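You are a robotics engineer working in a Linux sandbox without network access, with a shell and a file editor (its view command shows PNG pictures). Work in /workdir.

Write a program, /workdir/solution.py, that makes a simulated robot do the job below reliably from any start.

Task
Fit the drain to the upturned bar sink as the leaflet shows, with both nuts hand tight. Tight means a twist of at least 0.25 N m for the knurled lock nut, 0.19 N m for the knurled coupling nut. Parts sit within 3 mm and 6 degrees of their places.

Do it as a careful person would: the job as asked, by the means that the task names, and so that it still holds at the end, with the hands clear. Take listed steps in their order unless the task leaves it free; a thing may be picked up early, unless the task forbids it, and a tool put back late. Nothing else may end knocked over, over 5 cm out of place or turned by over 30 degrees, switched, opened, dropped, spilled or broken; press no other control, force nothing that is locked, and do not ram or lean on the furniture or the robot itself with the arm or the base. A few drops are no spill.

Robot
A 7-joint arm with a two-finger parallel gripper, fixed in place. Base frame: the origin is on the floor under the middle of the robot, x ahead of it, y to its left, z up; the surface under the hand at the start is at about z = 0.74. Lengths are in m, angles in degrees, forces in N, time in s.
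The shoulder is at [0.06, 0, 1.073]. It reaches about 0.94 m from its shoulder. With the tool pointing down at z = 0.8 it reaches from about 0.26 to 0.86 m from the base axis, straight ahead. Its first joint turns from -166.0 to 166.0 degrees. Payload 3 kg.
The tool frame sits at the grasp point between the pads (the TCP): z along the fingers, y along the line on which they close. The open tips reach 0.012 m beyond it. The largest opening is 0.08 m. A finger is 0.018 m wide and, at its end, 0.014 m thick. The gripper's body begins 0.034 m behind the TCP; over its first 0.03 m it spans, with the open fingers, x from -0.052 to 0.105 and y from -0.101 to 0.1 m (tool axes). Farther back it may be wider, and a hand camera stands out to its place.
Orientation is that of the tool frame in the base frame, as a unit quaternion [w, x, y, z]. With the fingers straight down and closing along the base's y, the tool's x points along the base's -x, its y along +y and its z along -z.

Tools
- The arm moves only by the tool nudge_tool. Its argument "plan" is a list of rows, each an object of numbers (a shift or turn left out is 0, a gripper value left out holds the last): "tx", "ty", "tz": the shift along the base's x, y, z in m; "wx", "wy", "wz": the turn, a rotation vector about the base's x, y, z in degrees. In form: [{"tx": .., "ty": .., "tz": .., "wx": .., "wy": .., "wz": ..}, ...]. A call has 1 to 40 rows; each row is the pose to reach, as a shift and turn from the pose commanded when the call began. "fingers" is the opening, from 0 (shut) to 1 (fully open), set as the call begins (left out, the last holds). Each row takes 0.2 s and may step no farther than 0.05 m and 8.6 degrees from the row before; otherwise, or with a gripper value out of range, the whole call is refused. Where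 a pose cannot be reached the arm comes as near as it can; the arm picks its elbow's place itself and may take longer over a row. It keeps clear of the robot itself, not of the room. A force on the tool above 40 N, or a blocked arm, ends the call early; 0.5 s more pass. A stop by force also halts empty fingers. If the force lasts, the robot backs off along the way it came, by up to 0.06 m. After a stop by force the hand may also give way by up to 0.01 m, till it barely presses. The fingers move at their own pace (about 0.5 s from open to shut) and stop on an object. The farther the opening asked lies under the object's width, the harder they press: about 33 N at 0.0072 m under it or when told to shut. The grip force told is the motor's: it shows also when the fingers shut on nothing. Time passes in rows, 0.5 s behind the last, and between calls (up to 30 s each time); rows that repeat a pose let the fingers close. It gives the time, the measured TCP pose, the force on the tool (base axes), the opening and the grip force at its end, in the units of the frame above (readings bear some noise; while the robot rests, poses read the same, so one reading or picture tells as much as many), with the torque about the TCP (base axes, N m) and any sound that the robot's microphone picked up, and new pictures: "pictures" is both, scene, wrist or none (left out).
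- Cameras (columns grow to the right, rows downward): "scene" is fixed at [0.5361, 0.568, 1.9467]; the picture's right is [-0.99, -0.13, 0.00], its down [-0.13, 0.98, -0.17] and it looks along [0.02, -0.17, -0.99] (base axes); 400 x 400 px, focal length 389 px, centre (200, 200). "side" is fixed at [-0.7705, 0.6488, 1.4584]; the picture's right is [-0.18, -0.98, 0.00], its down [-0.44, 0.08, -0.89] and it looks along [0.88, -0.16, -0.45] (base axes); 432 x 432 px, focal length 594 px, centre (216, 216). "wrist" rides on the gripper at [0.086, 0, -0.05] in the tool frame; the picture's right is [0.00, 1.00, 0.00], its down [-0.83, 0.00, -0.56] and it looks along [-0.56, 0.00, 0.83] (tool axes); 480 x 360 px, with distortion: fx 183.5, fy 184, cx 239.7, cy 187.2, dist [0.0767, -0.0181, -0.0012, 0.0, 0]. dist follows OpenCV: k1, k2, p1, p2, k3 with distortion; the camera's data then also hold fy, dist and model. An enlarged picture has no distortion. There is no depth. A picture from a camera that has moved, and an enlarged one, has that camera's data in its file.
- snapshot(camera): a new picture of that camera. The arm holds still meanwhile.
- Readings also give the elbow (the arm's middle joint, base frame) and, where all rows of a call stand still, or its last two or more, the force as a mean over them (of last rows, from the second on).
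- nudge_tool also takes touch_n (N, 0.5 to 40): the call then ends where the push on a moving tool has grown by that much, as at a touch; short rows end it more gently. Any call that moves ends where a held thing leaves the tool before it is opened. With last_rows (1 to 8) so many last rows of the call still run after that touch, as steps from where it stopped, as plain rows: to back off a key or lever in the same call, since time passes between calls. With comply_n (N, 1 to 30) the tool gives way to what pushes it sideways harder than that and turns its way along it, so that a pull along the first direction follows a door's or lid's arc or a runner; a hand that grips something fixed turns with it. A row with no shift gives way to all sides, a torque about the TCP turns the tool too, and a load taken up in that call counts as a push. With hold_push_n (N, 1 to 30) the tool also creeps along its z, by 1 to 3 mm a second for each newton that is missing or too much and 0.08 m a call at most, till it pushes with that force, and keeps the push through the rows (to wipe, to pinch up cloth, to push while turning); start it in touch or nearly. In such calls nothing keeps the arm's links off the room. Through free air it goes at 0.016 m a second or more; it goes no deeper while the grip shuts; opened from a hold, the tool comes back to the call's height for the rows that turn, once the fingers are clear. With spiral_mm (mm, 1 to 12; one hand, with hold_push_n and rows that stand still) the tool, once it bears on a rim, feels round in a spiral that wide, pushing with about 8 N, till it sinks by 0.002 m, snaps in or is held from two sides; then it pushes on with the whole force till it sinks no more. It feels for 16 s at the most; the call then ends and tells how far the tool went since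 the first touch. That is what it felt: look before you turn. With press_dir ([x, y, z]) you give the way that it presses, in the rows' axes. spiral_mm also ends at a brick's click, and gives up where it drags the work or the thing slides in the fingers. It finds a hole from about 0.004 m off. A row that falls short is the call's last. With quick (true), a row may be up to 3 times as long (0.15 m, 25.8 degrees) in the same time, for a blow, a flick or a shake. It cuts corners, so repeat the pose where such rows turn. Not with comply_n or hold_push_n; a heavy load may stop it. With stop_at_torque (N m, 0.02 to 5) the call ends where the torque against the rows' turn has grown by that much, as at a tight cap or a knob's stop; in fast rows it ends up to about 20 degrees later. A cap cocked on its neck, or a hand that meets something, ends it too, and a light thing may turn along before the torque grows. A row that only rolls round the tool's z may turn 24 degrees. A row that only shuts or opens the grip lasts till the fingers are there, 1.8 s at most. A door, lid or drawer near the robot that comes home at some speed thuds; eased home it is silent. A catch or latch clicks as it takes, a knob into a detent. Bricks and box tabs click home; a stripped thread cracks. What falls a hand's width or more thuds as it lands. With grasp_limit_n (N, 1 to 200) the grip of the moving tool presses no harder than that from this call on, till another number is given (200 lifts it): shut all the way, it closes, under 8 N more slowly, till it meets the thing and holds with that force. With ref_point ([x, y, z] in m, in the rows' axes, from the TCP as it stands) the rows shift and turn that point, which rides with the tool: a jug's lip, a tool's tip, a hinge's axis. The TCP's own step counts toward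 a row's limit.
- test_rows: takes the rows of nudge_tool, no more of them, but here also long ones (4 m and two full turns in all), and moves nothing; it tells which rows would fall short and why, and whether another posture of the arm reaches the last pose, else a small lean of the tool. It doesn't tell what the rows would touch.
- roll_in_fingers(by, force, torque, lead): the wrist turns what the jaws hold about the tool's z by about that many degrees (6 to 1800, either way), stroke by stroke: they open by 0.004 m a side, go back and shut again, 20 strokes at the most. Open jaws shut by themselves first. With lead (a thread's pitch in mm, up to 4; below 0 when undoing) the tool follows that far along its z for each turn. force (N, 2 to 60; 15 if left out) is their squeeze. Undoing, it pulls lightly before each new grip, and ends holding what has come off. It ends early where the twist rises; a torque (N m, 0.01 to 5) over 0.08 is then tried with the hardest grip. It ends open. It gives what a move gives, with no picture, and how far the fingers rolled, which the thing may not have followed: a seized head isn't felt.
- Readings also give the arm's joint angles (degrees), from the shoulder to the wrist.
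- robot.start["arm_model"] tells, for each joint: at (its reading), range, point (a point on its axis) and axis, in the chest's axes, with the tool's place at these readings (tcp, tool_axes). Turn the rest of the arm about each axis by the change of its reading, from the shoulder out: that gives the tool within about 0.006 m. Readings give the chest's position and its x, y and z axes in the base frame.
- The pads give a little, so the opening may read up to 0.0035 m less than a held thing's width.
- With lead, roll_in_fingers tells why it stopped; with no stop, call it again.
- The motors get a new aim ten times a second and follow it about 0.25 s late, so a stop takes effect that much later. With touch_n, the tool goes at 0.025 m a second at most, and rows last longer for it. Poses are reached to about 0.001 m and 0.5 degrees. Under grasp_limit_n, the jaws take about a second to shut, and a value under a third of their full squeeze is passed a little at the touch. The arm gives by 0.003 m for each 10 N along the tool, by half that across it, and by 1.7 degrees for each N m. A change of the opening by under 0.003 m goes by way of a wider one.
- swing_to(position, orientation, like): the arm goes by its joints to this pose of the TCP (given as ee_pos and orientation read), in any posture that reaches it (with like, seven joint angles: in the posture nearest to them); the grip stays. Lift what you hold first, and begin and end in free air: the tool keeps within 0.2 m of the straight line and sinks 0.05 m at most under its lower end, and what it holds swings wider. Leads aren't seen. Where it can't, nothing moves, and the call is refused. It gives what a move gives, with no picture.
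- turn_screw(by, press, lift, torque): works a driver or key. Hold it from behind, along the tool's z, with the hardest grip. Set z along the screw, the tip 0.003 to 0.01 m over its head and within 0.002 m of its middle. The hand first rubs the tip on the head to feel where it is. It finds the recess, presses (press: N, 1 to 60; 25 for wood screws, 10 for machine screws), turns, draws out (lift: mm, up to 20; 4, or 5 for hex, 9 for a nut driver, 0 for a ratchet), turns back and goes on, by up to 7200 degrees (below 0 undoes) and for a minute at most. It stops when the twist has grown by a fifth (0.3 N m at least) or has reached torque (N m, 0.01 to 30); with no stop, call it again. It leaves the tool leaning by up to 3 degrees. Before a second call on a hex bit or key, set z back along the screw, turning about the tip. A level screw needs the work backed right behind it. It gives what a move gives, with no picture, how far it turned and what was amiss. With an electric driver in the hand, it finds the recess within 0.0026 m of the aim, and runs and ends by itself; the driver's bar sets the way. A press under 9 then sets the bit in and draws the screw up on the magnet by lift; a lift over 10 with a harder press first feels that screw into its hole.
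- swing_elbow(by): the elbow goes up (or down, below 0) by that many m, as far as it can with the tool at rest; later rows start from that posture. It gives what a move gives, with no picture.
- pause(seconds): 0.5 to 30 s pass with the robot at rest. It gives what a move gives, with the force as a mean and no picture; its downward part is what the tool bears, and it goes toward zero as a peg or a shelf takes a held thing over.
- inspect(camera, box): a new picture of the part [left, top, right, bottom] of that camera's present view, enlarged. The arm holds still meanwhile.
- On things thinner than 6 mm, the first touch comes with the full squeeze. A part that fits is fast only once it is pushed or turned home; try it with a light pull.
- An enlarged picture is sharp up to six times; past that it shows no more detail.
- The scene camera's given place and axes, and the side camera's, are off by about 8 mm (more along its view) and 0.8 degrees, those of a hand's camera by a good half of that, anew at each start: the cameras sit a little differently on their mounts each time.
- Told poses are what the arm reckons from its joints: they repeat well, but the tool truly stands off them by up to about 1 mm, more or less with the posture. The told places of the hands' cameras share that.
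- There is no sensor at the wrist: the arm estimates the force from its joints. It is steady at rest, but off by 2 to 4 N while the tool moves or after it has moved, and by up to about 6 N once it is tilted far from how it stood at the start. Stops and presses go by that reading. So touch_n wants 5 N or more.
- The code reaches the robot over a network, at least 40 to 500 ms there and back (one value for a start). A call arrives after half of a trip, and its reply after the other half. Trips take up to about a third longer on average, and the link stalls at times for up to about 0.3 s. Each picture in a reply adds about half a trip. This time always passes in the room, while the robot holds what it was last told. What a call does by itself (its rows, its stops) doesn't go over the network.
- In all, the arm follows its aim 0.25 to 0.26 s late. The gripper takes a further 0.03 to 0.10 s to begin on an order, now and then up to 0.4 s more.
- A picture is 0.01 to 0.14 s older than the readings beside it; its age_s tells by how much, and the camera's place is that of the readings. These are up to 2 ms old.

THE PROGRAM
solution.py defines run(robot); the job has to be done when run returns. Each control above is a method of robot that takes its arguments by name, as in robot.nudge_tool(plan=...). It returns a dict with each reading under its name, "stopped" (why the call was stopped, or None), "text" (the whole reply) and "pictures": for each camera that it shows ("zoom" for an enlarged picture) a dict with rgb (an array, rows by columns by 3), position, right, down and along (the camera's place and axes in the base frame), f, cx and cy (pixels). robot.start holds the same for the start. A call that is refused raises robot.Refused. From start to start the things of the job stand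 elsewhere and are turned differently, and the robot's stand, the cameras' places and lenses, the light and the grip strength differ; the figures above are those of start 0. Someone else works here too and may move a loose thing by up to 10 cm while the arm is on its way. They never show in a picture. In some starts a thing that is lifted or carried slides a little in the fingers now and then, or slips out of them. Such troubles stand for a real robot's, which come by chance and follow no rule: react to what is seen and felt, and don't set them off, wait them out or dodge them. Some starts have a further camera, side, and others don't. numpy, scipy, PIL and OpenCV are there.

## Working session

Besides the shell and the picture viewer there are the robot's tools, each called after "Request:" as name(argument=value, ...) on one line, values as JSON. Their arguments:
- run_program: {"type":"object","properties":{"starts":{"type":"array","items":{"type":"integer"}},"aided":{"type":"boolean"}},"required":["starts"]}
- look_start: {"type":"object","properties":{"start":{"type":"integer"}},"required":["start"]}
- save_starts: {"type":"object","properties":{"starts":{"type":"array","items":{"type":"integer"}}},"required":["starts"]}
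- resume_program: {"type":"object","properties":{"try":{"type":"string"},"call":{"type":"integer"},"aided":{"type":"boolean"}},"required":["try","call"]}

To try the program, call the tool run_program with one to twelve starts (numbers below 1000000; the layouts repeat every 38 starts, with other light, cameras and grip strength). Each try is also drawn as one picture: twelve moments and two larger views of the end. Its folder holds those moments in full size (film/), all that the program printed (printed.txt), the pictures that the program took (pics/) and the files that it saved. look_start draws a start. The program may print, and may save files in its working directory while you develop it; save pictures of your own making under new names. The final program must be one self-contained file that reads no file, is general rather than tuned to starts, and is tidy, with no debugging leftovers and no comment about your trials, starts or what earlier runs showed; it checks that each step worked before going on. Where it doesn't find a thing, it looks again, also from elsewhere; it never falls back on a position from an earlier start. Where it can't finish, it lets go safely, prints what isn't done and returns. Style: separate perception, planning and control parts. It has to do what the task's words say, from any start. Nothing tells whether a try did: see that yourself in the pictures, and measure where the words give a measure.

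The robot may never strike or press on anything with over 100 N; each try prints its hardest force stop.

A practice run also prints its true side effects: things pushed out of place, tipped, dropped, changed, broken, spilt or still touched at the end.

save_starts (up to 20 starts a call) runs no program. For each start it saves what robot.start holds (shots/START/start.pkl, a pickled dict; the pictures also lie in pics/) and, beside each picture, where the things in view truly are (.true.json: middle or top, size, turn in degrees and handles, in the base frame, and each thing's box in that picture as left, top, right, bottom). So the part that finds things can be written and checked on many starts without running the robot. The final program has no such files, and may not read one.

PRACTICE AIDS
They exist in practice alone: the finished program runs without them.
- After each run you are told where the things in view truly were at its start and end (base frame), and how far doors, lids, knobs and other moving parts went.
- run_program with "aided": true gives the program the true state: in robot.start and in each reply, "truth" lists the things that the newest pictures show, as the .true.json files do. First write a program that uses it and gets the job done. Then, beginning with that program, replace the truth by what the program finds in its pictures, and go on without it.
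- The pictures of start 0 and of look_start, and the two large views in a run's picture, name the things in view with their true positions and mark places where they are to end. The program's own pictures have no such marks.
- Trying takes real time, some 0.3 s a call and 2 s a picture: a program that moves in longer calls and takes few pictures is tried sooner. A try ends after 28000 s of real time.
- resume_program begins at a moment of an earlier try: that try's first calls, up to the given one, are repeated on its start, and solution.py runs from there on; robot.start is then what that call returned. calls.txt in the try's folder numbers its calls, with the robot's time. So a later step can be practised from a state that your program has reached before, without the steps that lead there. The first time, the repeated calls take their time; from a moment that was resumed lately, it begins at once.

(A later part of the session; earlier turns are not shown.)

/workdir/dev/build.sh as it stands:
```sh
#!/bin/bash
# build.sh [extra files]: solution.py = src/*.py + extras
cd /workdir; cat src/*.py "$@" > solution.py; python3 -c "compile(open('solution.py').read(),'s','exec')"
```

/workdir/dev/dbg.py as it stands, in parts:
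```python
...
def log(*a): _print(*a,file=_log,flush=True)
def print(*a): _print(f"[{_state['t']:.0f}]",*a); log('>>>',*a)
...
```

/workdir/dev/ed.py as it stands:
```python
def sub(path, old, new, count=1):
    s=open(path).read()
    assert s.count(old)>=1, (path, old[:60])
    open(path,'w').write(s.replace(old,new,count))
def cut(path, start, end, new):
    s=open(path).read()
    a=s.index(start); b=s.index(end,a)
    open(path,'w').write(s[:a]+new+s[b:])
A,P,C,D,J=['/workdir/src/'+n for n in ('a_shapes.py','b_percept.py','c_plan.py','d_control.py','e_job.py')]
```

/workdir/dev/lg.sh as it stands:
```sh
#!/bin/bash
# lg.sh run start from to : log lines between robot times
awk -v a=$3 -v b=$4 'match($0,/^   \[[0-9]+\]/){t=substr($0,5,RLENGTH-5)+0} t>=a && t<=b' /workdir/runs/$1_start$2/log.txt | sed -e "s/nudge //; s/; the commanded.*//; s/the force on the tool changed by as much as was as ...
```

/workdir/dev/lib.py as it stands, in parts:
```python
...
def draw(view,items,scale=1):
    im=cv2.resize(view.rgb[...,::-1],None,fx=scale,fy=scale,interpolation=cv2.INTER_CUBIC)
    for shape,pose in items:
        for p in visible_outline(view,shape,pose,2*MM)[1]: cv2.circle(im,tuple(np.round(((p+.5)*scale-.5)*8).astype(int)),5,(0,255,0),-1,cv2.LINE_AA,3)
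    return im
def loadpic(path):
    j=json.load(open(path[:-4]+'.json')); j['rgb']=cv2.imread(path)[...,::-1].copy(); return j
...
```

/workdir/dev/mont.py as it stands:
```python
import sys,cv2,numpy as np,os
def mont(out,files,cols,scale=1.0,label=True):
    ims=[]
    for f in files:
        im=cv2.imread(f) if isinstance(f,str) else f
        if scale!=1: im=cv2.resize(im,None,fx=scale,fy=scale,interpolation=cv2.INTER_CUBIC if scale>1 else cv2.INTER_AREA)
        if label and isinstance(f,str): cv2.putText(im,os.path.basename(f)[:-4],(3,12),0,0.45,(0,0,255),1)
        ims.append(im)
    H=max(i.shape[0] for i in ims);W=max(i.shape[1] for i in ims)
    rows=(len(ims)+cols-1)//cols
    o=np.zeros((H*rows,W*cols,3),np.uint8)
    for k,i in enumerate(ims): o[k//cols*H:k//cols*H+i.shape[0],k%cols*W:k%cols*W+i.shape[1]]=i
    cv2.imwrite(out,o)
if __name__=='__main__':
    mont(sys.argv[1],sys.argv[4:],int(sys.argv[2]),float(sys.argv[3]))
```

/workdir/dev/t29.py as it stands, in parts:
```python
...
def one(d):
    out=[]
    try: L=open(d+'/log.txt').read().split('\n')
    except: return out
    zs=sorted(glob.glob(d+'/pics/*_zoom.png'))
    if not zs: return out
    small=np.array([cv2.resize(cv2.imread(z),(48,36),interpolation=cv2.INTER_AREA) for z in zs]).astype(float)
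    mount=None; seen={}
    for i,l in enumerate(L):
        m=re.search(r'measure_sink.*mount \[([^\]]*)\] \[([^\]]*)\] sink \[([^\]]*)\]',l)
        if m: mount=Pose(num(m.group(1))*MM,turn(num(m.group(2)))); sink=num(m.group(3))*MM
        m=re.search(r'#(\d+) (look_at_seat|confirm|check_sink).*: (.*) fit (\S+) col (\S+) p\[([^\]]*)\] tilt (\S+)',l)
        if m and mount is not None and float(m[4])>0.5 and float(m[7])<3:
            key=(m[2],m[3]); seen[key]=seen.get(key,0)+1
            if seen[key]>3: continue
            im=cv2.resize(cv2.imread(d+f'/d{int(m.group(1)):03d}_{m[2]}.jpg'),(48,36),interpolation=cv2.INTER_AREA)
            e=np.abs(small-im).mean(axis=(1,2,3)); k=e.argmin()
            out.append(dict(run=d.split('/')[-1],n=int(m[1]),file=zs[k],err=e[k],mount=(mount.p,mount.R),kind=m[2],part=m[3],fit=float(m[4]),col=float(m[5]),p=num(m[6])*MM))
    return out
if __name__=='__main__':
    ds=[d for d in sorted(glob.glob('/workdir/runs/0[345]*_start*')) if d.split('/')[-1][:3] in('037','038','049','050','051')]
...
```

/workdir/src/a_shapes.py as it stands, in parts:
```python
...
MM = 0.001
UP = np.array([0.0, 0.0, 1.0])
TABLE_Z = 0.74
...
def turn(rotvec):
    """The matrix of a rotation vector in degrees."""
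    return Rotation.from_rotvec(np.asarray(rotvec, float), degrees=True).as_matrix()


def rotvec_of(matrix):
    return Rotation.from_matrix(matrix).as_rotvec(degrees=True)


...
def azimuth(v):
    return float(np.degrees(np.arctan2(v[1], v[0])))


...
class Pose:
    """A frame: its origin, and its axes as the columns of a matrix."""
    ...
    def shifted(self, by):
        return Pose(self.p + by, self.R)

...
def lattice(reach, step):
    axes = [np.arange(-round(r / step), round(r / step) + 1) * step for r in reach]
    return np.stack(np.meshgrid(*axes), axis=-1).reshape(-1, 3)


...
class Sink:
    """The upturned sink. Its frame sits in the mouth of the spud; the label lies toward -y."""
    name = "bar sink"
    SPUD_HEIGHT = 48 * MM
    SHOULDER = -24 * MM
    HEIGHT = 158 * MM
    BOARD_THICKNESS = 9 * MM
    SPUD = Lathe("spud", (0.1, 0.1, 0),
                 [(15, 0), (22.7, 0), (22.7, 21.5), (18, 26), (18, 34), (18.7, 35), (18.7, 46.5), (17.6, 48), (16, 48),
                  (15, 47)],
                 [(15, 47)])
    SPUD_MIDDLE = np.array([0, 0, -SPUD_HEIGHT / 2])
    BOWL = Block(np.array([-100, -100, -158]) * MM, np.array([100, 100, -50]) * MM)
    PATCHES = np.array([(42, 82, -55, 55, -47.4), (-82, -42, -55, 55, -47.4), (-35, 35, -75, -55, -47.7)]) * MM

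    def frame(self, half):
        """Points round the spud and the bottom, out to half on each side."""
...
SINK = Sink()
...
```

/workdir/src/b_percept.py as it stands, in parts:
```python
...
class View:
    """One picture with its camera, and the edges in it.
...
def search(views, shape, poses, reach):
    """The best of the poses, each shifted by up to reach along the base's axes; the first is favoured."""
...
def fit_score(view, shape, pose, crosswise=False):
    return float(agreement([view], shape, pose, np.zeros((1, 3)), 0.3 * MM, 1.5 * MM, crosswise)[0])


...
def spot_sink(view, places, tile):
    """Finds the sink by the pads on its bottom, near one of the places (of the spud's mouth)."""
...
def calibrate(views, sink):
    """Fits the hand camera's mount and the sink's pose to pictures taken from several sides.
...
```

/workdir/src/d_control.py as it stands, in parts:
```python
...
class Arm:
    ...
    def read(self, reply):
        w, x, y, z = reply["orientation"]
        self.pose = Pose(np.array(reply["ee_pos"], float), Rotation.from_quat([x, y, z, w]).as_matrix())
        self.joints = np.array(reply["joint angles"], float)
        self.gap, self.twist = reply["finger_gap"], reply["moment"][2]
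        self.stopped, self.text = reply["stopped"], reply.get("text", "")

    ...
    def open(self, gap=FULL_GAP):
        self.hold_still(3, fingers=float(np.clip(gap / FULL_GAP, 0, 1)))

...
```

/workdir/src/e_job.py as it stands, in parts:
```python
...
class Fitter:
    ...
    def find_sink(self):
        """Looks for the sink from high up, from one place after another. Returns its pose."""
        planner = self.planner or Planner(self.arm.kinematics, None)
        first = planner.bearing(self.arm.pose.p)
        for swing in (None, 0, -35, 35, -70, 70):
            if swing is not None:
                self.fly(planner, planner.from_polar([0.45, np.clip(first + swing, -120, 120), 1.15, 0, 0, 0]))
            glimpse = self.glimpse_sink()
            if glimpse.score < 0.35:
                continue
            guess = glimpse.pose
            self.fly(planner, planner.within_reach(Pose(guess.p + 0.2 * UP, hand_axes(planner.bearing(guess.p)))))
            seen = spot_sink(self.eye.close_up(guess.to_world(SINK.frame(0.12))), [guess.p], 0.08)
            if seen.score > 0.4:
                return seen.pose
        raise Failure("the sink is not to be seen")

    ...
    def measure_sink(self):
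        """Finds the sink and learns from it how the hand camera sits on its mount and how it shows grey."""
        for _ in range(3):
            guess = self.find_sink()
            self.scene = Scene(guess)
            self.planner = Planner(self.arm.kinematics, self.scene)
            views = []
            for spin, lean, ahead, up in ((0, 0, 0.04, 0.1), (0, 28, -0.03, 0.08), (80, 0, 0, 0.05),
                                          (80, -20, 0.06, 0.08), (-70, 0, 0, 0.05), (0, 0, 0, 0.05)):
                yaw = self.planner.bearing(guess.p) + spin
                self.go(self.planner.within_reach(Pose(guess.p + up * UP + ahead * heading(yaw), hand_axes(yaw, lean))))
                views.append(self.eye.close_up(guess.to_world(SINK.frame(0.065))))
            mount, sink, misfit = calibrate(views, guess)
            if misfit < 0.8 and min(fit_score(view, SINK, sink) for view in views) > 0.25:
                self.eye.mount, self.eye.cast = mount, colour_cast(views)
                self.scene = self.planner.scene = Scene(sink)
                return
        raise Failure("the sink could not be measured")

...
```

```bash
cd /workdir && for r in 050 051 052 053 054; do echo -n "$r: "; for f in runs/${r}_start*/log.txt; do n=$(grep -n -m1 "gasket is in its" $f | cut -d: -f1); [ -z "$n" ] && continue; echo -n "$(head -$n $f | grep -c look_at_seat)/$(head -$n $f | grep -m1 '#.*check_hold' | sed 's/.*tilt //') "; done; echo; done; for r in 050 051 052 053 054; do echo -n "$r: "; for f in runs/${r}_start*/log.txt; do n=$(grep -n -m1 "measure_sink" $f | cut -d: -f1); echo -n "$(head -$n $f | grep -c find_sink) "; done; echo; done; bash dev/lg.sh 054 140 0 100 200 | cut -c1-200
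```

```text
050: 3/0.8 1/4.8 3/0.6 3/3.2 1/2.5 1/2.7 1/5.4 1/1.5 1/4.4 1/0.8 2/4.8 1/0.9 
051: 1/0.5 1/1.1 1/0.4 1/0.2 3/1.4 3/1.3 1/0.7 1/2.3 1/0.2 1/1.4 1/1.4 
052: 1/10.1 5/1.3 3/4.0 3/3.8 1/0.9 1/0.9 1/2.0 2/3.6 1/6.1 1/0.6 1/7.7 1/3.3 
053: 1/0.8 1/3.0 2/0.7 1/1.0 1/7.5 2/2.1 1/6.3 1/3.7 1/0.4 1/1.4 1/5.3 1/1.1 
054: 1/7.3 3/0.4 3/0.5 1/0.4 1/0.4 3/0.9 1/4.1 1/2.1 1/0.6 3/6.3 1/2.5 1/0.2 
050: 1 1 1 1 1 1 1 1 1 1 1 1 
051: 1 1 1 1 1 1 1 1 1 1 1 1 
052: 1 1 1 1 1 1 1 1 1 1 1 1 
053: 1 1 1 1 1 1 1 1 1 1 1 1 
054: 1 1 1 1 2 4 1 1 1 1 1 1 
  #1 glimpse_sink 13.0s scale 0.4: bar sink fit 0.62 col 1.00 p[385.3 424.8 878.1] tilt 0.0
  #2 glimpse_sink 9.0s scale 0.7: bar sink fit 0.37 col 1.00 p[562.2 129.9 918.3] tilt 0.0
   [14] n18  p[ 385.3  424.6 1078.3] F[-0.5 -1.5  1.8] Mz0.12 g80.0/0.1
   [15] swing n0 {by: 0.2} p[ 385.1  424.7 1078.3] F[-0.5 -1.8  1.5] Mz0.11 g80.0/0.0 j3 23 out of reach, approached as far as the arm can: row 1
  #3 find_sink 3.1s scale 1.4: bar sink fit 0.22 col 1.00 p[390.4 433.2 884. ] tilt 0.0
   [20] n18  p[ 506.1   61.7 1150. ] F[ 0.3 -2.4  0. ] Mz0.01 g80.0/0.1
  #4 glimpse_sink 29.9s scale 0.4: bar sink fit 0.62 col 1.00 p[385.3 424.8 878.3] tilt 0.0
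  #5 glimpse_sink 19.6s scale 0.5: bar sink fit 0.28 col 1.00 p[578.2 128.6 907.1] tilt 0.0
   [35] n18  p[ 385.2  424.9 1077.9] F[-0.5 -1.3  0.9] Mz0.09 g80.0/0.0
   [36] swing n0 {by: 0.2} p[ 385.3  424.8 1078. ] F[-0.5 -1.4  0.7] Mz0.1 g80.0/0.0 j3 24 out of reach, approached as far as the arm can: row 1
  #6 find_sink 1.6s scale 1.4: bar sink fit 0.22 col 1.00 p[390.2 433.3 884. ] tilt 0.0
   [43] n29  p[ 460.7 -205.1 1149.7] F[ 0.5 -1.9  1. ] Mz0.11 g80.0/0.1
  #7 glimpse_sink 29.0s scale 0.4: bar sink fit 0.63 col 1.00 p[385.3 424.8 878.3] tilt 0.0
  #8 glimpse_sink 21.9s scale 0.7: bar sink fit 0.21 col 1.00 p[542.8  32.1 901.5] tilt 0.0
   [60] n29  p[ 385.   424.9 1078.1] F[ 0.8 -2.8  1.1] Mz0.04 g80.0/0.1
   [61] swing n0 {by: 0.2} p[ 385.1  424.7 1078.2] F[ 0.5 -2.6  1.3] Mz0.03 g80.0/0.0 j3 24 out of reach, approached as far as the arm can: row 1
  #9 find_sink 0.8s scale 1.4: bar sink fit 0.22 col 1.00 p[390.1 433.3 883.6] tilt 0.0
   [64] n8  p[ 390.5  306.6 1149.7] F[ 0.3 -1.9  1. ] Mz0.11 g80.0/0.0
  #10 glimpse_sink 14.7s scale 0.4: bar sink fit 0.63 col 1.00 p[385.3 424.8 878.2] tilt 0.0
  #11 glimpse_sink 12.0s scale 0.6: bar sink fit 0.68 col 1.00 p[382.7 420.5 914.2] tilt 0.0
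   [75] n8  p[ 382.6  420.8 1114.3] F[ 0.1 -2.5  1. ] Mz0.1 g80.0/0.0
   [76] swing n0 {by: 0.2} p[ 382.5  420.8 1114.3] F[ 0.1 -2.5  0.8] Mz0.11 g80.0/0.0 j3 24 out of reach, approached as far as the arm can: row 1
  #12 find_sink 3.4s scale 1.4: bar sink fit 0.68 col 1.00 p[383.2 417.8 914.4] tilt 0.0
   [79] n8  p[ 408.6  449.5 1015. ] F[ 0.7 -3.3  1.8] Mz-0.09 g80.0/0.1
   [82] n8  p[365.6 393.9 994.4] F[ 0.1 -1.7 -0.5] Mz0.03 g80.0/0.1
   [86] n17  p[384.  417.4 964.8] F[ 0.4 -1.8 -0.2] Mz0.11 g80.0/0.1
   [88] n7  p[343.8 462.3 993.9] F[ 1.2 -2.7  0.1] Mz0.07 g80.0/0.1
   [93] n22  p[382.8 419.7 966.1] F[ 1.9 -2.9  1.1] Mz0.03 g80.0/0.1
   [95] n4  p[383.9 417.7 964.3] F[ 0.7 -2.2  0.7] Mz0.02 g80.0/0.0
   [98] n15  p[383.8 417.8 964.4] F[ 0.8 -2.1  0.6] Mz-0.02 g80.0/0.1
  measure_sink 209.0s mount [-5.8  0.7 11.2] [-0.3 -0.  -0.2] sink [393.3 420.3 907.1]
```

```bash
cd /workdir && bash dev/lg.sh 054 139 0 50 200 | cut -c1-200 | head -12; grep -n "TABLE_Z" src/*.py; for f in runs/05[0-4]_start*/log.txt; do grep -m1 -B8 find_sink $f | grep "#" | sed 's/.*fit \([0-9.]*\) col.*p\[\([^]]*\)\].*/\1 \2/' | awk '{printf "%s/%s ",$1,$4}'; echo -n "| "; done
```

```text
  #1 glimpse_sink 24.9s scale 0.4: bar sink fit 0.68 col 1.00 p[411.1 458.1 898.5] tilt 0.0
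  #2 glimpse_sink 33.9s scale 0.3: bar sink fit 0.43 col 1.00 p[430.9 453.8 894.2] tilt 0.0
   [17] n19  p[ 411.1  457.9 1098.8] F[-0.6  0.1  0.3] Mz0.07 g79.9/0.1
   [18] swing n0 {by: 0.2} p[ 411.   457.8 1098.7] F[-0.9  0.  -0.3] Mz0.05 g79.9/0.1 j3 22 out of reach, approached as far as the arm can: row 1
  #3 find_sink 2.8s scale 1.4: bar sink fit 0.67 col 1.00 p[428.5 452.1 899.8] tilt 0.0
   [20] n8  p[454.2 483.4 999. ] F[-0.6  0.7  1.9] Mz-0.03 g79.9/0.0
   [23] n9  p[410.  429.  979.7] F[-0.2 -1.2  2.2] Mz-0.03 g79.9/0.2
   [27] n17  p[428.1 452.  949.4] F[-1.6 -2.   2.4] Mz0.04 g79.9/0.2
   [29] n7  p[389.6 497.9 978.9] F[ 1.7 -0.2  0.3] Mz-0.14 g79.9/0.1
   [34] n22  p[426.6 453.9 951.1] F[-0.9  0.1  1.8] Mz0.07 g79.9/0.0
   [36] n4  p[428.7 452.3 949.7] F[-1.  -1.2  1.8] Mz0.16 g79.9/0.0
   [40] n15  p[429.2 452.3 949.6] F[-0.8  0.1  2. ] Mz0.11 g79.9/0.1
src/a_shapes.py:19:TABLE_Z = 0.74
src/e_job.py:62:        places = lattice((0.9, 0.9, 0), 0.12) + (TABLE_Z + SINK.BOARD_THICKNESS + SINK.HEIGHT) * UP
0.51/908.3 0.57/907.8 0.67/908.8 | 0.47/899.9 0.37/902.7 0.64/905.4 | 0.67/915.8 0.60/903. 0.70/905.8 | 0.48/907.3 0.67/905.3 0.69/904.3 | 0.68/906.7 0.26/915.3 0.63/904.9 | 0.70/904.7 0.59/913.3 0.67/916.1 | 0.61/896.2 0.52/905.5 0.67/908.3 | 0.34/908.2 0.70/911.4 0.69/910.7 | 0.63/904.1 0.32/921.1 0.70/905.9 | 0.73/888. 0.57/909.7 0.59/911.2 | 0.67/903.9 0.35/902.7 0.59/904.3 | 0.54/907.6 0.59/912.9 0.67/911. | 0.70/892.9 0.26/907.8 0.61/907.3 | 0.47/907.5 0.56/896.8 0.67/898. | 0.72/890.9 0.67/906.8 0.65/906.5 | 0.33/940.5 0.68/908.2 0.63/908.3 | 0.29/925.6 0.68/903.5 0.66/903. | 0.69/900.8 0.61/902.8 0.71/902.7 | 0.57/898.5 0.35/904.5 0.71/903.7 | 0.26/907.4 0.55/900.5 0.64/901.8 | 0.63/898.8 0.47/907.6 0.65/908.8 | 0.51/909.6 0.57/896.2 0.65/894.5 | 0.74/906.3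 0.32/911. 0.70/909.8 | 0.71/907.9 0.46/905.9 0.60/906.8 | 0.48/907.5 0.56/896.8 0.66/898. | 0.49/906.6 0.66/906.8 0.71/908.1 | 0.59/895.2 0.51/913.4 0.65/916.3 | 0.70/895.8 0.65/914.9 0.62/915.7 | 0.65/902.9 0.31/911. 0.68/907.7 | 0.69/889.3 0.73/908. 0.65/904.8 | 0.73/905.2 0.41/899.9 0.64/898.8 | 0.58/901. 0.46/900. 0.68/904.3 | 0.68/902.8 0.54/906. 0.68/907.3 | 0.75/896.6 0.49/902.3 0.66/903.7 | 0.62/906.4 0.63/908.5 0.70/909. | 0.49/906.2 0.47/912.9 0.57/914.7 | 0.64/903.4 0.53/902.1 0.68/906.6 | 0.32/906.2 0.64/902. 0.67/901.8 | 0.53/909.2 0.63/910.2 0.64/910. | 0.61/897.3 0.72/903.7 0.71/903.9 | 0.72/903.4 0.68/905.7 0.68/908. | 0.67/907.6 0.48/898. 0.57/898.6 | 0.73/904.9 0.34/896.3 0.72/905.1 | 0.68/893.8 0.31/900.4 0.66/905.9 | 0.67/904.9 0.52/900.7 0.65/905.2 | 0.69/906.1 0.29/898.3 0.67/907.5 | 0.60/906.4 0.35/907.7 0.69/909.8 | 0.28/903.4 0.65/905.1 0.69/906.2 | 0.73/913.1 0.60/904.5 0.68/904.4 | 0.63/897.2 0.61/906.8 0.66/908.6 | 0.34/907.2 0.57/906.5 0.63/905.3 | 0.66/904.6 0.61/904.5 0.66/905. | 0.68/898.5 0.43/894.2 0.67/899.8 | 0.62/878.1 0.37/918.3 0.22/884. | 0.29/907.4 0.63/907.8 0.69/908.2 | 0.65/921. 0.59/905.8 0.64/906.4 | 0.70/898. 0.57/910.2 0.70/913.3 | 0.46/905.8 0.62/913.2 0.63/913.9 | 0.75/888.9 0.31/917.1 0.73/902.9 | 0.65/899.1 0.63/903.3 0.73/903.4 | 
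```

```bash
cd /workdir && grep -n "find_sink\|measure_sink\|glimpse" runs/054_start139/log.txt | cut -c1-160; ls runs/054_start139/pics | head -60 | grep png | tr '\n' ' '; cd dev; cat > t32.py <<'E'
from lib import *
d='/workdir/runs/054_start139'
zs=sorted(glob.glob(d+'/pics/*_zoom.png'))
v0=View(loadpic(zs[0])); s=spot_sink(v0,[np.array([.4111,.4581,.8985])],0.08); print(s.pose.p,s.fit,azimuth(s.pose.R[:,0]))
views=[View(loadpic(z)) for z in zs[1:7]]
m,k,mis=calibrate(views,s.pose); print(m.p*1000,rotvec_of(m.R),k.p,azimuth(k.R[:,0]),mis,[round(fit_score(v,SINK,k),2) for v in views])
cv2.imwrite('/tmp/m.jpg',np.vstack([np.hstack([draw(v,[(SINK,k)]) for v in views[i:i+3]]) for i in (0,3)]))
E
python3 t32.py
```

```text
1:  #1 glimpse_sink 24.9s scale 0.4: bar sink fit 0.68 col 1.00 p[411.1 458.1 898.5] tilt 0.0
2:  #2 glimpse_sink 33.9s scale 0.3: bar sink fit 0.43 col 1.00 p[430.9 453.8 894.2] tilt 0.0
5:  #3 find_sink 2.8s scale 1.4: bar sink fit 0.67 col 1.00 p[428.5 452.1 899.8] tilt 0.0
13:  #4 glimpse_sink 28.2s scale 0.4: bar sink fit 0.29 col 1.00 p[569.8 204.1 889.8] tilt 0.0
14:  #5 glimpse_sink 3.1s scale 1.4: bar sink fit 0.64 col 1.00 p[429.5 452.7 900.8] tilt 0.0
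16:  #6 find_sink 1.2s scale 1.4: bar sink fit 0.66 col 1.00 p[428.6 452.1 899.8] tilt 0.0
24:  measure_sink 150.8s mount [ 2.9  5.1 -5.5] [-0.2 -0.   0.3] sink [427.7 455.3 908.1]
000_scene.png 000_side.png 000_wrist.png 001_wrist.png 002_scene.png 003_wrist.png 007_zoom.png 009_zoom.png 012_zoom.png 014_zoom.png 017_zoom.png 021_zoom.png 024_zoom.png 025_scene.png 026_wrist.png 029_zoom.png 031_zoom.png 034_zoom.png 036_zoom.png 039_zoom.png 043_zoom.png 046_zoom.png 049_zoom.png 051_zoom.png 055_zoom.png 058_zoom.png 059_zoom.png 060_zoom.png 062_zoom.png 063_zoom.png [0.4285 0.4521 0.8998] 0.6741157790917424 -44.65758936803032
[ 2.3684  5.3215 -5.8194] [-0.1602  0.2483 -0.0371] [0.4277 0.4554 0.9086] -44.65751694106561 0.44879913684067474 [0.72, 0.24, 0.63, 0.67, 0.63, 0.71]
```

View /tmp/m.jpg

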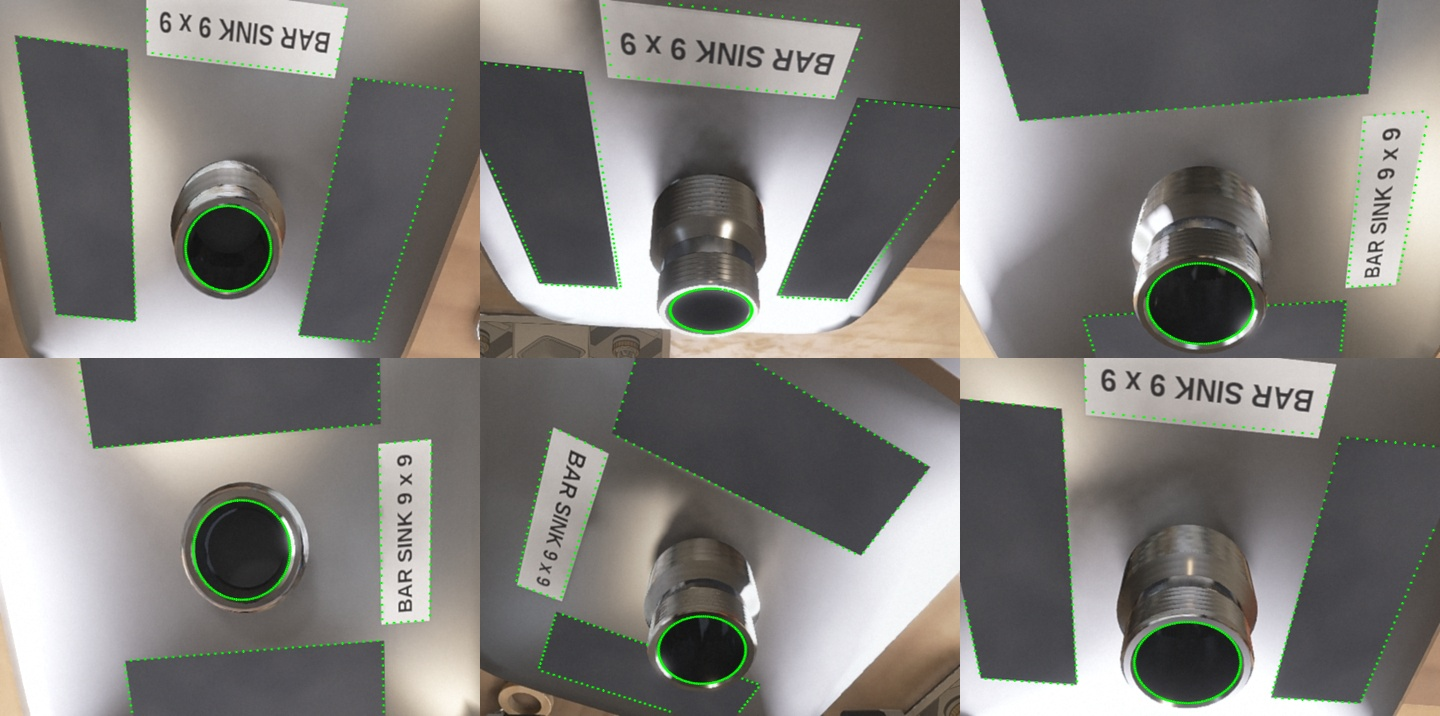

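```bash
cd /workdir/dev; cat > t33.py <<'E'
from lib import *
import re
from multiprocessing import Pool
num=lambda s:np.array([float(x) for x in s.split()])
def one(d):
    L=open(d+'/log.txt').read(); L0=L[:L.index('measure_sink')]
    zs=sorted(glob.glob(d+'/pics/*_zoom.png'))
    n=L0.count('find_sink'); k=n+6*(d.endswith('139'))
    m=re.search(r'measure_sink.*mount \[([^\]]*)\] \[([^\]]*)\] sink \[([^\]]*)\]',L)
    g=num(re.findall(r'find_sink.*p\[([^\]]*)\]',L0)[-1])*MM
    views=[View(loadpic(z)) for z in zs[k:k+6]]
    mo,s,mis=calibrate(views,Pose(g,turn(-45*UP)))
    return d[-12:],round(mis,2),[round(fit_score(v,SINK,s),2) for v in views]
if __name__=='__main__':
    with Pool(2) as p: R=p.map(one,sorted(glob.glob('/workdir/runs/05[0-4]_start*')))
    for r in sorted(R,key=lambda r:min(r[2]))[:10]: print(r)
    print(max(r[1] for r in R), np.percentile([r[2] for r in R],[0,10,50],axis=0))
E
time python3 t33.py
```

```text
('054_start139', 0.58, [0.66, 0.25, 0.62, 0.71, 0.65, 0.64])
('053_start125', 0.53, [0.58, 0.43, 0.63, 0.71, 0.66, 0.61])
('053_start123', 0.54, [0.6, 0.48, 0.62, 0.73, 0.69, 0.68])
('053_start134', 0.47, [0.68, 0.53, 0.69, 0.71, 0.67, 0.71])
('052_start117', 0.37, [0.71, 0.56, 0.69, 0.68, 0.7, 0.73])
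('051_start111', 0.42, [0.65, 0.57, 0.62, 0.7, 0.66, 0.67])
('/050_start91', 0.49, [0.58, 0.63, 0.61, 0.67, 0.69, 0.62])
('051_start100', 0.36, [0.68, 0.58, 0.64, 0.68, 0.64, 0.69])
('052_start116', 0.47, [0.6, 0.59, 0.68, 0.73, 0.7, 0.71])
('052_start120', 0.4, [0.7, 0.59, 0.69, 0.7, 0.69, 0.71])
0.58 [[0.58  0.25  0.59  0.67  0.6   0.61 ]
 [0.629 0.579 0.61  0.689 0.659 0.639]
 [0.68  0.645 0.67  0.72  0.69  0.695]]
real	0m54.173s
user	1m36.335s
sys	0m7.213s
```

```bash
cd /workdir && cat > /tmp/e.py <<'E'
exec(open('/workdir/dev/ed.py').read())
sub(J,"""        places = lattice((0.9, 0.9, 0), 0.12) + (TABLE_Z + SINK.BOARD_THICKNESS + SINK.HEIGHT) * UP
""","""        places = lattice((0.9, 0.9, 0), 0.12) + SINK.USUAL_Z * UP
""")
sub(J,"""            guess = glimpse.pose
""","""            guess = glimpse.pose.shifted((SINK.USUAL_Z - glimpse.pose.p[2]) * UP)
""")
sub(J,"[guess.p], 0.08)","[guess.p, glimpse.pose.p], 0.08)")
sub(J,"min(fit_score(view, SINK, sink) for view in views) > 0.25","sum(fit_score(view, SINK, sink) < 0.3 for view in views) < 2")
sub(A,"    BOARD_THICKNESS = 9 * MM\n","    BOARD_THICKNESS = 9 * MM\n    USUAL_Z = TABLE_Z + BOARD_THICKNESS + HEIGHT\n")
E
python3 /tmp/e.py; awk 'length>120' src/*.py; cd dev; cat > t34.py <<'E'
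from lib import *
d='/workdir/runs/054_start140'
zs=sorted(glob.glob(d+'/pics/*_zoom.png'))
v0=View(loadpic(zs[0])); s=spot_sink(v0,[np.array([.3853,.4248,z]) for z in (.907,.878)],0.08); print(s.pose.p,s.fit,azimuth(s.pose.R[:,0]))
E
python3 t34.py; cd ..; bash dev/build.sh dev/dbg.py
```

```text
[0.3834 0.4177 0.915 ] 0.6999222456162206 -44.79089507205768
```

Request:
run_program(starts=[147,148,149,150,151,152,153,154,155,156,157,158])

```text
start 147: the program ran to its end; ended at 958 s after 484 calls; force stops 0; side effects: none; picture: runs/055_start147/film.png
truly, at the start (base frame, m): rubber gasket middle [0.272, 0.654, 0.759], turned -45.0 degrees; fibre friction ring middle [0.209, 0.746, 0.758], turned -45.0 degrees; pressure ring middle [0.359, 0.716, 0.753], turned -4.0 degrees; flanged washer middle [0.53, 0.26, 0.758], turned -119.0 degrees; chrome tailpiece middle [0.664, 0.402, 0.794], turned 80.0 degrees; knurled lock nut middle [0.256, 0.827, 0.755], turned -9.0 degrees; knurled coupling nut middle [0.77, 0.248, 0.757], turned -95.0 degrees
truly, at the end (base frame, m): rubber gasket middle [0.497, 0.528, 0.861], turned -67.0 degrees; fibre friction ring middle [0.498, 0.528, 0.863], turned -61.0 degrees; pressure ring middle [0.498, 0.528, 0.869], turned -25.0 degrees; flanged washer middle [0.498, 0.528, 0.908], turned -98.0 degrees; chrome tailpiece middle [0.498, 0.528, 0.954], turned 69.0 degrees; knurled lock nut middle [0.497, 0.528, 0.88], turned 171.0 degrees; knurled coupling nut middle [0.497, 0.528, 0.907], turned 117.0 degrees; bar sink middle [0.497, 0.528, 0.828], turned -46.0 degrees; drain job board middle [0.491, 0.52, 0.749], turned -45.0 degrees
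[105] The rubber gasket is in its place.
[158] The fibre friction ring is in its place.
[205] The pressure ring is in its place.
[259] The knurled lock nut is in its place.
[492] The knurled lock nut is tight: it took 0.45 N m.
[546] The flanged washer is in its place.
[597] The chrome tailpiece is in its place.
[650] The knurled coupling nut is in its place.
[955] The knurled coupling nut is tight: it took 0.55 N m.

start 148: the program ran to its end; ended at 1118 s after 541 calls; force stops 0; side effects: none; picture: runs/055_start148/film.png
truly, at the start (base frame, m): rubber gasket middle [0.272, 0.583, 0.759], turned -45.0 degrees; fibre friction ring middle [0.209, 0.675, 0.758], turned -45.0 degrees; pressure ring middle [0.325, 0.738, 0.753], turned 112.0 degrees; flanged washer middle [0.581, 0.172, 0.758], turned -101.0 degrees; chrome tailpiece middle [0.649, 0.318, 0.794], turned 55.0 degrees; knurled lock nut middle [0.237, 0.783, 0.755], turned -123.0 degrees; knurled coupling nut middle [0.766, 0.392, 0.757], turned -162.0 degrees; bar sink middle [0.499, 0.456, 0.828], turned -45.0 degrees; drain job board middle [0.491, 0.449, 0.749], turned -45.0 degrees
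truly, at the end (base frame, m): rubber gasket middle [0.497, 0.455, 0.861], turned -68.0 degrees; fibre friction ring middle [0.497, 0.455, 0.863], turned -64.0 degrees; pressure ring middle [0.498, 0.455, 0.869], turned 86.0 degrees; flanged washer middle [0.498, 0.455, 0.908], turned -73.0 degrees; chrome tailpiece middle [0.498, 0.455, 0.954], turned 42.0 degrees; knurled lock nut middle [0.497, 0.455, 0.88], turned -162.0 degrees; knurled coupling nut middle [0.497, 0.455, 0.907], turned 15.0 degrees; bar sink middle [0.497, 0.455, 0.828], turned -46.0 degrees; drain job board middle [0.491, 0.449, 0.749], turned -45.0 degrees
[108] The rubber gasket is in its place.
[165] The fibre friction ring is in its place.
[216] The pressure ring is in its place.
[233] The knurled lock nut: it is not where it seemed to be.
[291] The knurled lock nut is in its place.
[534] The knurled lock nut is tight: it took 0.70 N m.
[614] The flanged washer is in its place.
[643] The chrome tailpiece: it slipped out of the fingers.
[711] The chrome tailpiece is in its place.
[764] The knurled coupling nut is in its place.
[1114] The knurled coupling nut is tight: it took 0.58 N m.

start 149: the program ran to its end; ended at 937 s after 473 calls; force stops 0; side effects: none; picture: runs/055_start149/film.png
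truly, at the start (base frame, m): rubber gasket middle [0.202, 0.583, 0.759], turned -45.0 degrees; fibre friction ring middle [0.138, 0.675, 0.758], turned -45.0 degrees; pressure ring middle [0.083, 0.583, 0.753], turned 139.0 degrees; flanged washer middle [0.602, 0.137, 0.758], turned -40.0 degrees; chrome tailpiece middle [0.625, 0.346, 0.794], turned 84.0 degrees; knurled lock nut middle [0.339, 0.649, 0.755], turned 0.0 degrees; knurled coupling nut middle [0.477, 0.19, 0.757], turned 54.0 degrees; bar sink middle [0.428, 0.456, 0.828], turned -45.0 degrees; drain job board middle [0.421, 0.449, 0.749], turned -45.0 degrees
truly, at the end (base frame, m): rubber gasket middle [0.426, 0.455, 0.861], turned -72.0 degrees; fibre friction ring middle [0.426, 0.455, 0.863], turned -65.0 degrees; pressure ring middle [0.427, 0.453, 0.869], turned 98.0 degrees; flanged washer middle [0.427, 0.455, 0.908], turned -2.0 degrees; chrome tailpiece middle [0.427, 0.455, 0.954], turned 89.0 degrees; knurled lock nut middle [0.427, 0.454, 0.88], turned 70.0 degrees; knurled coupling nut middle [0.427, 0.454, 0.907], turned -100.0 degrees; bar sink middle [0.427, 0.454, 0.828], turned -46.0 degrees; drain job board middle [0.421, 0.449, 0.749], turned -45.0 degrees
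[104] The rubber gasket is in its place.
[154] The fibre friction ring is in its place.
[205] The pressure ring is in its place.
[253] The knurled lock nut is in its place.
[465] The knurled lock nut is tight: it took 0.68 N m.
[522] The flanged washer is in its place.
[566] The chrome tailpiece is in its place.
[617] The knurled coupling nut is in its place.
[934] The knurled coupling nut is tight: it took 0.74 N m.

start 150: the program ran to its end; ended at 1056 s after 520 calls; force stops 0; side effects: none; picture: runs/055_start150/film.png
truly, at the start (base frame, m): rubber gasket middle [0.272, 0.513, 0.759], turned -45.0 degrees; fibre friction ring middle [0.209, 0.605, 0.758], turned -45.0 degrees; pressure ring middle [0.411, 0.663, 0.753], turned 49.0 degrees; flanged washer middle [0.799, 0.273, 0.758], turned -152.0 degrees; chrome tailpiece middle [0.61, 0.108, 0.794], turned 55.0 degrees; knurled lock nut middle [0.283, 0.72, 0.755], turned -108.0 degrees; knurled coupling nut middle [0.702, 0.291, 0.757], turned 49.0 degrees; bar sink middle [0.499, 0.385, 0.828], turned -45.0 degrees; drain job board middle [0.491, 0.378, 0.749], turned -45.0 degrees
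truly, at the end (base frame, m): rubber gasket middle [0.496, 0.388, 0.861], turned -73.0 degrees; fibre friction ring middle [0.495, 0.387, 0.863], turned -84.0 degrees; pressure ring middle [0.496, 0.387, 0.869], turned 33.0 degrees; flanged washer middle [0.496, 0.388, 0.908], turned -123.0 degrees; chrome tailpiece middle [0.497, 0.387, 0.954], turned 83.0 degrees; knurled lock nut middle [0.496, 0.388, 0.88], turned -163.0 degrees; knurled coupling nut middle [0.496, 0.388, 0.907], turned -85.0 degrees; bar sink middle [0.496, 0.388, 0.828], turned -49.0 degrees; drain job board middle [0.491, 0.379, 0.749], turned -45.0 degrees
[108] The rubber gasket is in its place.
[146] The fibre friction ring: it slipped out of the fingers.
[244] The fibre friction ring is in its place.
[294] The pressure ring is in its place.
[341] The knurled lock nut is in its place.
[561] The knurled lock nut is tight: it took 0.97 N m.
[627] The flanged washer is in its place.
[672] The chrome tailpiece is in its place.
[722] The knurled coupling nut is in its place.
[1053] The knurled coupling nut is tight: it took 0.87 N m.

start 151: the program ran to its end; ended at 986 s after 533 calls; force stops 0; side effects: none; picture: runs/055_start151/film.png
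truly, at the start (base frame, m): rubber gasket middle [0.202, 0.513, 0.759], turned -45.0 degrees; fibre friction ring middle [0.138, 0.605, 0.758], turned -45.0 degrees; pressure ring middle [0.165, 0.694, 0.753], turned 122.0 degrees; flanged washer middle [0.548, 0.209, 0.758], turned 122.0 degrees; chrome tailpiece middle [0.622, 0.296, 0.794], turned -130.0 degrees; knurled lock nut middle [0.347, 0.684, 0.755], turned 87.0 degrees; knurled coupling nut middle [0.646, 0.034, 0.757], turned 111.0 degrees
truly, at the end (base frame, m): rubber gasket middle [0.427, 0.385, 0.861], turned -74.0 degrees; fibre friction ring middle [0.428, 0.384, 0.863], turned -70.0 degrees; pressure ring middle [0.427, 0.384, 0.869], turned 83.0 degrees; flanged washer middle [0.427, 0.385, 0.908], turned 99.0 degrees; chrome tailpiece middle [0.428, 0.384, 0.954], turned -82.0 degrees; knurled lock nut middle [0.427, 0.384, 0.88], turned 49.0 degrees; knurled coupling nut middle [0.427, 0.384, 0.907], turned -29.0 degrees; bar sink middle [0.427, 0.384, 0.828], turned -46.0 degrees; drain job board middle [0.421, 0.378, 0.749], turned -45.0 degrees
[126] The rubber gasket is in its place.
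[181] The fibre friction ring is in its place.
[229] The pressure ring is in its place.
[271] The knurled lock nut is in its place.
[474] The knurled lock nut is tight: it took 0.53 N m.
[547] The flanged washer is in its place.
[591] The chrome tailpiece is in its place.
[676] The knurled coupling nut is in its place.
[983] The knurled coupling nut is tight: it took 0.80 N m.

start 152: the program ran to its end; ended at 1143 s after 500 calls; force stops 0; side effects: none; picture: runs/055_start152/film.png
truly, at the start (base frame, m): rubber gasket middle [0.237, 0.619, 0.759], turned -45.0 degrees; fibre friction ring middle [0.173, 0.711, 0.758], turned -45.0 degrees; pressure ring middle [0.354, 0.645, 0.753], turned -140.0 degrees; flanged washer middle [0.612, 0.3, 0.758], turned -147.0 degrees; chrome tailpiece middle [0.523, 0.303, 0.794], turned -41.0 degrees; knurled lock nut middle [0.317, 0.772, 0.755], turned -99.0 degrees; knurled coupling nut middle [0.768, 0.354, 0.757], turned -105.0 degrees; bar sink middle [0.463, 0.491, 0.828], turned -45.0 degrees; drain job board middle [0.456, 0.484, 0.749], turned -45.0 degrees
truly, at the end (base frame, m): rubber gasket middle [0.46, 0.489, 0.861], turned -70.0 degrees; fibre friction ring middle [0.46, 0.489, 0.863], turned -65.0 degrees; pressure ring middle [0.46, 0.489, 0.869], turned -40.0 degrees; flanged washer middle [0.46, 0.489, 0.908], turned -126.0 degrees; chrome tailpiece middle [0.46, 0.489, 0.954], turned -40.0 degrees; knurled lock nut middle [0.46, 0.489, 0.88], turned -141.0 degrees; knurled coupling nut middle [0.46, 0.489, 0.907], turned 97.0 degrees; bar sink middle [0.46, 0.489, 0.828], turned -47.0 degrees; drain job board middle [0.456, 0.484, 0.749], turned -45.0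 degrees
[128] The rubber gasket is in its place.
[192] The fibre friction ring is in its place.
[252] The pressure ring is in its place.
[305] The knurled lock nut is in its place.
[572] The knurled lock nut is tight: it took 0.67 N m.
[642] The flanged washer is in its place.
[694] The chrome tailpiece is in its place.
[754] The knurled coupling nut is in its place.
[1139] The knurled coupling nut is tight: it took 0.83 N m.

start 153: the program ran to its end; ended at 926 s after 503 calls; force stops 0; side effects: none; picture: runs/055_start153/film.png
truly, at the start (base frame, m): rubber gasket middle [0.237, 0.689, 0.759], turned -45.0 degrees; fibre friction ring middle [0.173, 0.781, 0.758], turned -45.0 degrees; pressure ring middle [0.429, 0.803, 0.753], turned 38.0 degrees; flanged washer middle [0.585, 0.426, 0.758], turned 103.0 degrees; chrome tailpiece middle [0.531, 0.37, 0.794], turned -149.0 degrees; knurled lock nut middle [0.086, 0.805, 0.755], turned 41.0 degrees; knurled coupling nut middle [0.672, 0.361, 0.757], turned -164.0 degrees; bar sink middle [0.463, 0.562, 0.828], turned -45.0 degrees; drain job board middle [0.456, 0.555, 0.749], turned -45.0 degrees
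truly, at the end (base frame, m): rubber gasket middle [0.463, 0.561, 0.861], turned -66.0 degrees; fibre friction ring middle [0.463, 0.562, 0.863], turned -60.0 degrees; pressure ring middle [0.462, 0.562, 0.869], turned -83.0 degrees; flanged washer middle [0.463, 0.561, 0.908], turned 104.0 degrees; chrome tailpiece middle [0.463, 0.562, 0.954], turned -149.0 degrees; knurled lock nut middle [0.463, 0.562, 0.88], turned -27.0 degrees; knurled coupling nut middle [0.463, 0.562, 0.907], turned 39.0 degrees; bar sink middle [0.463, 0.562, 0.828], turned -46.0 degrees; drain job board middle [0.456, 0.555, 0.749], turned -45.0 degrees
[92] The rubber gasket is in its place.
[138] The fibre friction ring is in its place.
[229] The pressure ring is in its place.
[273] The knurled lock nut is in its place.
[471] The knurled lock nut is tight: it took 0.71 N m.
[495] The flanged washer: it is not where it seemed to be.
[548] The flanged washer is in its place.
[587] The chrome tailpiece is in its place.
[635] The knurled coupling nut is in its place.
[924] The knurled coupling nut is tight: it took 0.81 N m.

start 154: the program ran to its end; ended at 857 s after 470 calls; force stops 0; side effects: none; picture: runs/055_start154/film.png
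truly, at the start (base frame, m): rubber gasket middle [0.237, 0.619, 0.759], turned -45.0 degrees; fibre friction ring middle [0.173, 0.711, 0.758], turned -45.0 degrees; pressure ring middle [0.344, 0.661, 0.753], turned 138.0 degrees; flanged washer middle [0.769, 0.231, 0.758], turned 88.0 degrees; chrome tailpiece middle [0.621, 0.148, 0.794], turned 93.0 degrees; knurled lock nut middle [0.294, 0.791, 0.755], turned -71.0 degrees; knurled coupling nut middle [0.682, 0.442, 0.757], turned -70.0 degrees; bar sink middle [0.463, 0.491, 0.828], turned -45.0 degrees; drain job board middle [0.456, 0.484, 0.749], turned -45.0 degrees
truly, at the end (base frame, m): rubber gasket middle [0.462, 0.492, 0.861], turned -70.0 degrees; fibre friction ring middle [0.462, 0.491, 0.863], turned -65.0 degrees; pressure ring middle [0.462, 0.491, 0.869], turned -138.0 degrees; flanged washer middle [0.462, 0.491, 0.908], turned 119.0 degrees; chrome tailpiece middle [0.462, 0.49, 0.954], turned 128.0 degrees; knurled lock nut middle [0.462, 0.491, 0.88], turned -112.0 degrees; knurled coupling nut middle [0.462, 0.491, 0.907], turned 153.0 degrees; bar sink middle [0.462, 0.491, 0.828], turned -47.0 degrees; drain job board middle [0.456, 0.484, 0.749], turned -45.0 degrees; drain leaflet middle [0.84, 0.536, 0.873], turned -50.0 degrees
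[91] The rubber gasket is in its place.
[140] The fibre friction ring is in its place.
[184] The pressure ring is in its place.
[226] The knurled lock nut is in its place.
[424] The knurled lock nut is tight: it took 0.62 N m.
[480] The flanged washer is in its place.
[521] The chrome tailpiece is in its place.
[566] The knurled coupling nut is in its place.
[855] The knurled coupling nut is tight: it took 1.04 N m.

start 155: the program ran to its end; ended at 1277 s after 624 calls; force stops 0; side effects: none; picture: runs/055_start155/film.png
truly, at the start (base frame, m): rubber gasket middle [0.166, 0.477, 0.759], turned -45.0 degrees; fibre friction ring middle [0.103, 0.569, 0.758], turned -45.0 degrees; pressure ring middle [0.274, 0.682, 0.753], turned -134.0 degrees; flanged washer middle [0.67, 0.251, 0.758], turned -10.0 degrees; chrome tailpiece middle [0.534, 0.042, 0.794], turned -160.0 degrees; knurled lock nut middle [0.252, 0.53, 0.755], turned -125.0 degrees; knurled coupling nut middle [0.657, 0.115, 0.757], turned 90.0 degrees; bar sink middle [0.392, 0.35, 0.828], turned -45.0 degrees; drain job board middle [0.385, 0.343, 0.749], turned -45.0 degrees
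truly, at the end (base frame, m): rubber gasket middle [0.392, 0.35, 0.861], turned -84.0 degrees; fibre friction ring middle [0.392, 0.349, 0.863], turned -71.0 degrees; pressure ring middle [0.392, 0.35, 0.869], turned -165.0 degrees; flanged washer middle [0.392, 0.35, 0.908], turned 47.0 degrees; chrome tailpiece middle [0.392, 0.35, 0.954], turned -119.0 degrees; knurled lock nut middle [0.392, 0.35, 0.88], turned -166.0 degrees; knurled coupling nut middle [0.392, 0.35, 0.907], turned -58.0 degrees; bar sink middle [0.392, 0.35, 0.828], turned -46.0 degrees; drain job board middle [0.385, 0.343, 0.749], turned -45.0 degrees
[109] The rubber gasket is in its place.
[146] The fibre friction ring: it slipped out of the fingers.
[245] The fibre friction ring is in its place.
[297] The pressure ring is in its place.
[344] The knurled lock nut is in its place.
[580] The knurled lock nut is tight: it took 0.73 N m.
[606] The flanged washer: it is not where it seemed to be.
[665] The flanged washer is in its place.
[713] The chrome tailpiece is in its place.
[746] The knurled coupling nut: it slipped out of the fingers.
[806] The knurled coupling nut: it is not to be seen.
[949] The knurled coupling nut is in its place.
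[1274] The knurled coupling nut is tight: it took 0.72 N m.

start 156: the program ran to its end; ended at 961 s after 531 calls; force stops 0; side effects: none; picture: runs/055_start156/film.png
truly, at the start (base frame, m): rubber gasket middle [0.237, 0.548, 0.759], turned -45.0 degrees; fibre friction ring middle [0.173, 0.64, 0.758], turned -45.0 degrees; pressure ring middle [0.237, 0.739, 0.753], turned -37.0 degrees; flanged washer middle [0.716, 0.189, 0.758], turned -96.0 degrees; chrome tailpiece middle [0.671, 0.317, 0.794], turned 90.0 degrees; knurled lock nut middle [0.181, 0.492, 0.755], turned -130.0 degrees; knurled coupling nut middle [0.68, 0.126, 0.757], turned -16.0 degrees
truly, at the end (base frame, m): rubber gasket middle [0.459, 0.42, 0.861], turned -75.0 degrees; fibre friction ring middle [0.46, 0.42, 0.863], turned -71.0 degrees; pressure ring middle [0.46, 0.42, 0.869], turned -75.0 degrees; flanged washer middle [0.46, 0.421, 0.908], turned -71.0 degrees; chrome tailpiece middle [0.46, 0.421, 0.954], turned 90.0 degrees; knurled lock nut middle [0.46, 0.42, 0.88], turned 177.0 degrees; knurled coupling nut middle [0.46, 0.42, 0.907], turned -174.0 degrees; bar sink middle [0.46, 0.42, 0.828], turned -49.0 degrees; drain job board middle [0.456, 0.414, 0.749], turned -45.0 degrees; drain leaflet middle [0.834, 0.476, 0.873], turned -52.0 degrees
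[97] The rubber gasket is in its place.
[147] The fibre friction ring is in its place.
[192] The pressure ring is in its place.
[234] The knurled lock nut is in its place.
[445] The knurled lock nut is tight: it took 0.89 N m.
[494] The flanged washer is in its place.
[537] The chrome tailpiece is in its place.
[567] The knurled coupling nut: it slipped out of the fingers.
[667] The knurled coupling nut is in its place.
[958] The knurled coupling nut is tight: it took 0.93 N m.

start 157: the program ran to its end; ended at 976 s after 501 calls; force stops 0; side effects: none; picture: runs/055_start157/film.png
truly, at the start (base frame, m): rubber gasket middle [0.202, 0.654, 0.759], turned -45.0 degrees; fibre friction ring middle [0.138, 0.746, 0.758], turned -45.0 degrees; pressure ring middle [0.244, 0.726, 0.753], turned 140.0 degrees; flanged washer middle [0.494, 0.248, 0.758], turned -80.0 degrees; chrome tailpiece middle [0.69, 0.362, 0.794], turned 24.0 degrees; knurled lock nut middle [0.376, 0.813, 0.754], turned 19.0 degrees; knurled coupling nut middle [0.552, 0.363, 0.757], turned 0.0 degrees
truly, at the end (base frame, m): rubber gasket middle [0.418, 0.536, 0.861], turned -72.0 degrees; fibre friction ring middle [0.419, 0.536, 0.863], turned -66.0 degrees; pressure ring middle [0.418, 0.536, 0.869], turned 111.0 degrees; flanged washer middle [0.418, 0.536, 0.908], turned -54.0 degrees; chrome tailpiece middle [0.418, 0.536, 0.954], turned 50.0 degrees; knurled lock nut middle [0.419, 0.536, 0.88], turned -165.0 degrees; knurled coupling nut middle [0.419, 0.536, 0.907], turned 169.0 degrees; bar sink middle [0.419, 0.536, 0.828], turned -50.0 degrees; drain job board middle [0.42, 0.52, 0.749], turned -45.0 degrees
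[106] The rubber gasket is in its place.
[159] The fibre friction ring is in its place.
[209] The pressure ring is in its place.
[264] The knurled lock nut is in its place.
[496] The knurled lock nut is tight: it took 0.74 N m.
[549] The flanged washer is in its place.
[593] The chrome tailpiece is in its place.
[645] The knurled coupling nut is in its place.
[973] The knurled coupling nut is tight: it took 0.55 N m.

start 158: the program ran to its end; ended at 1072 s after 493 calls; force stops 0; side effects: none; picture: runs/055_start158/film.png
truly, at the start (base frame, m): rubber gasket middle [0.272, 0.513, 0.759], turned -45.0 degrees; fibre friction ring middle [0.209, 0.605, 0.758], turned -45.0 degrees; pressure ring middle [0.355, 0.728, 0.753], turned 35.0 degrees; flanged washer middle [0.665, 0.088, 0.758], turned -95.0 degrees; chrome tailpiece middle [0.684, 0.272, 0.794], turned 114.0 degrees; knurled lock nut middle [0.414, 0.605, 0.755], turned -99.0 degrees; knurled coupling nut middle [0.74, 0.208, 0.757], turned -61.0 degrees; bar sink middle [0.499, 0.385, 0.828], turned -45.0 degrees
truly, at the end (base frame, m): rubber gasket middle [0.496, 0.386, 0.861], turned -89.0 degrees; fibre friction ring middle [0.496, 0.385, 0.863], turned -68.0 degrees; pressure ring middle [0.498, 0.386, 0.869], turned 3.0 degrees; flanged washer middle [0.497, 0.386, 0.908], turned -62.0 degrees; chrome tailpiece middle [0.497, 0.385, 0.954], turned 161.0 degrees; knurled lock nut middle [0.497, 0.385, 0.88], turned -137.0 degrees; knurled coupling nut middle [0.497, 0.385, 0.907], turned 145.0 degrees; bar sink middle [0.497, 0.385, 0.828], turned -46.0 degrees; drain job board middle [0.491, 0.378, 0.749], turned -45.0 degrees
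[154] The rubber gasket is in its place.
[211] The fibre friction ring is in its place.
[265] The pressure ring is in its place.
[314] The knurled lock nut is in its place.
[544] The knurled lock nut is tight: it took 0.86 N m.
[606] The flanged washer is in its place.
[656] The chrome tailpiece is in its place.
[734] The knurled coupling nut is in its place.
[1069] The knurled coupling nut is tight: it took 0.60 N m.
```

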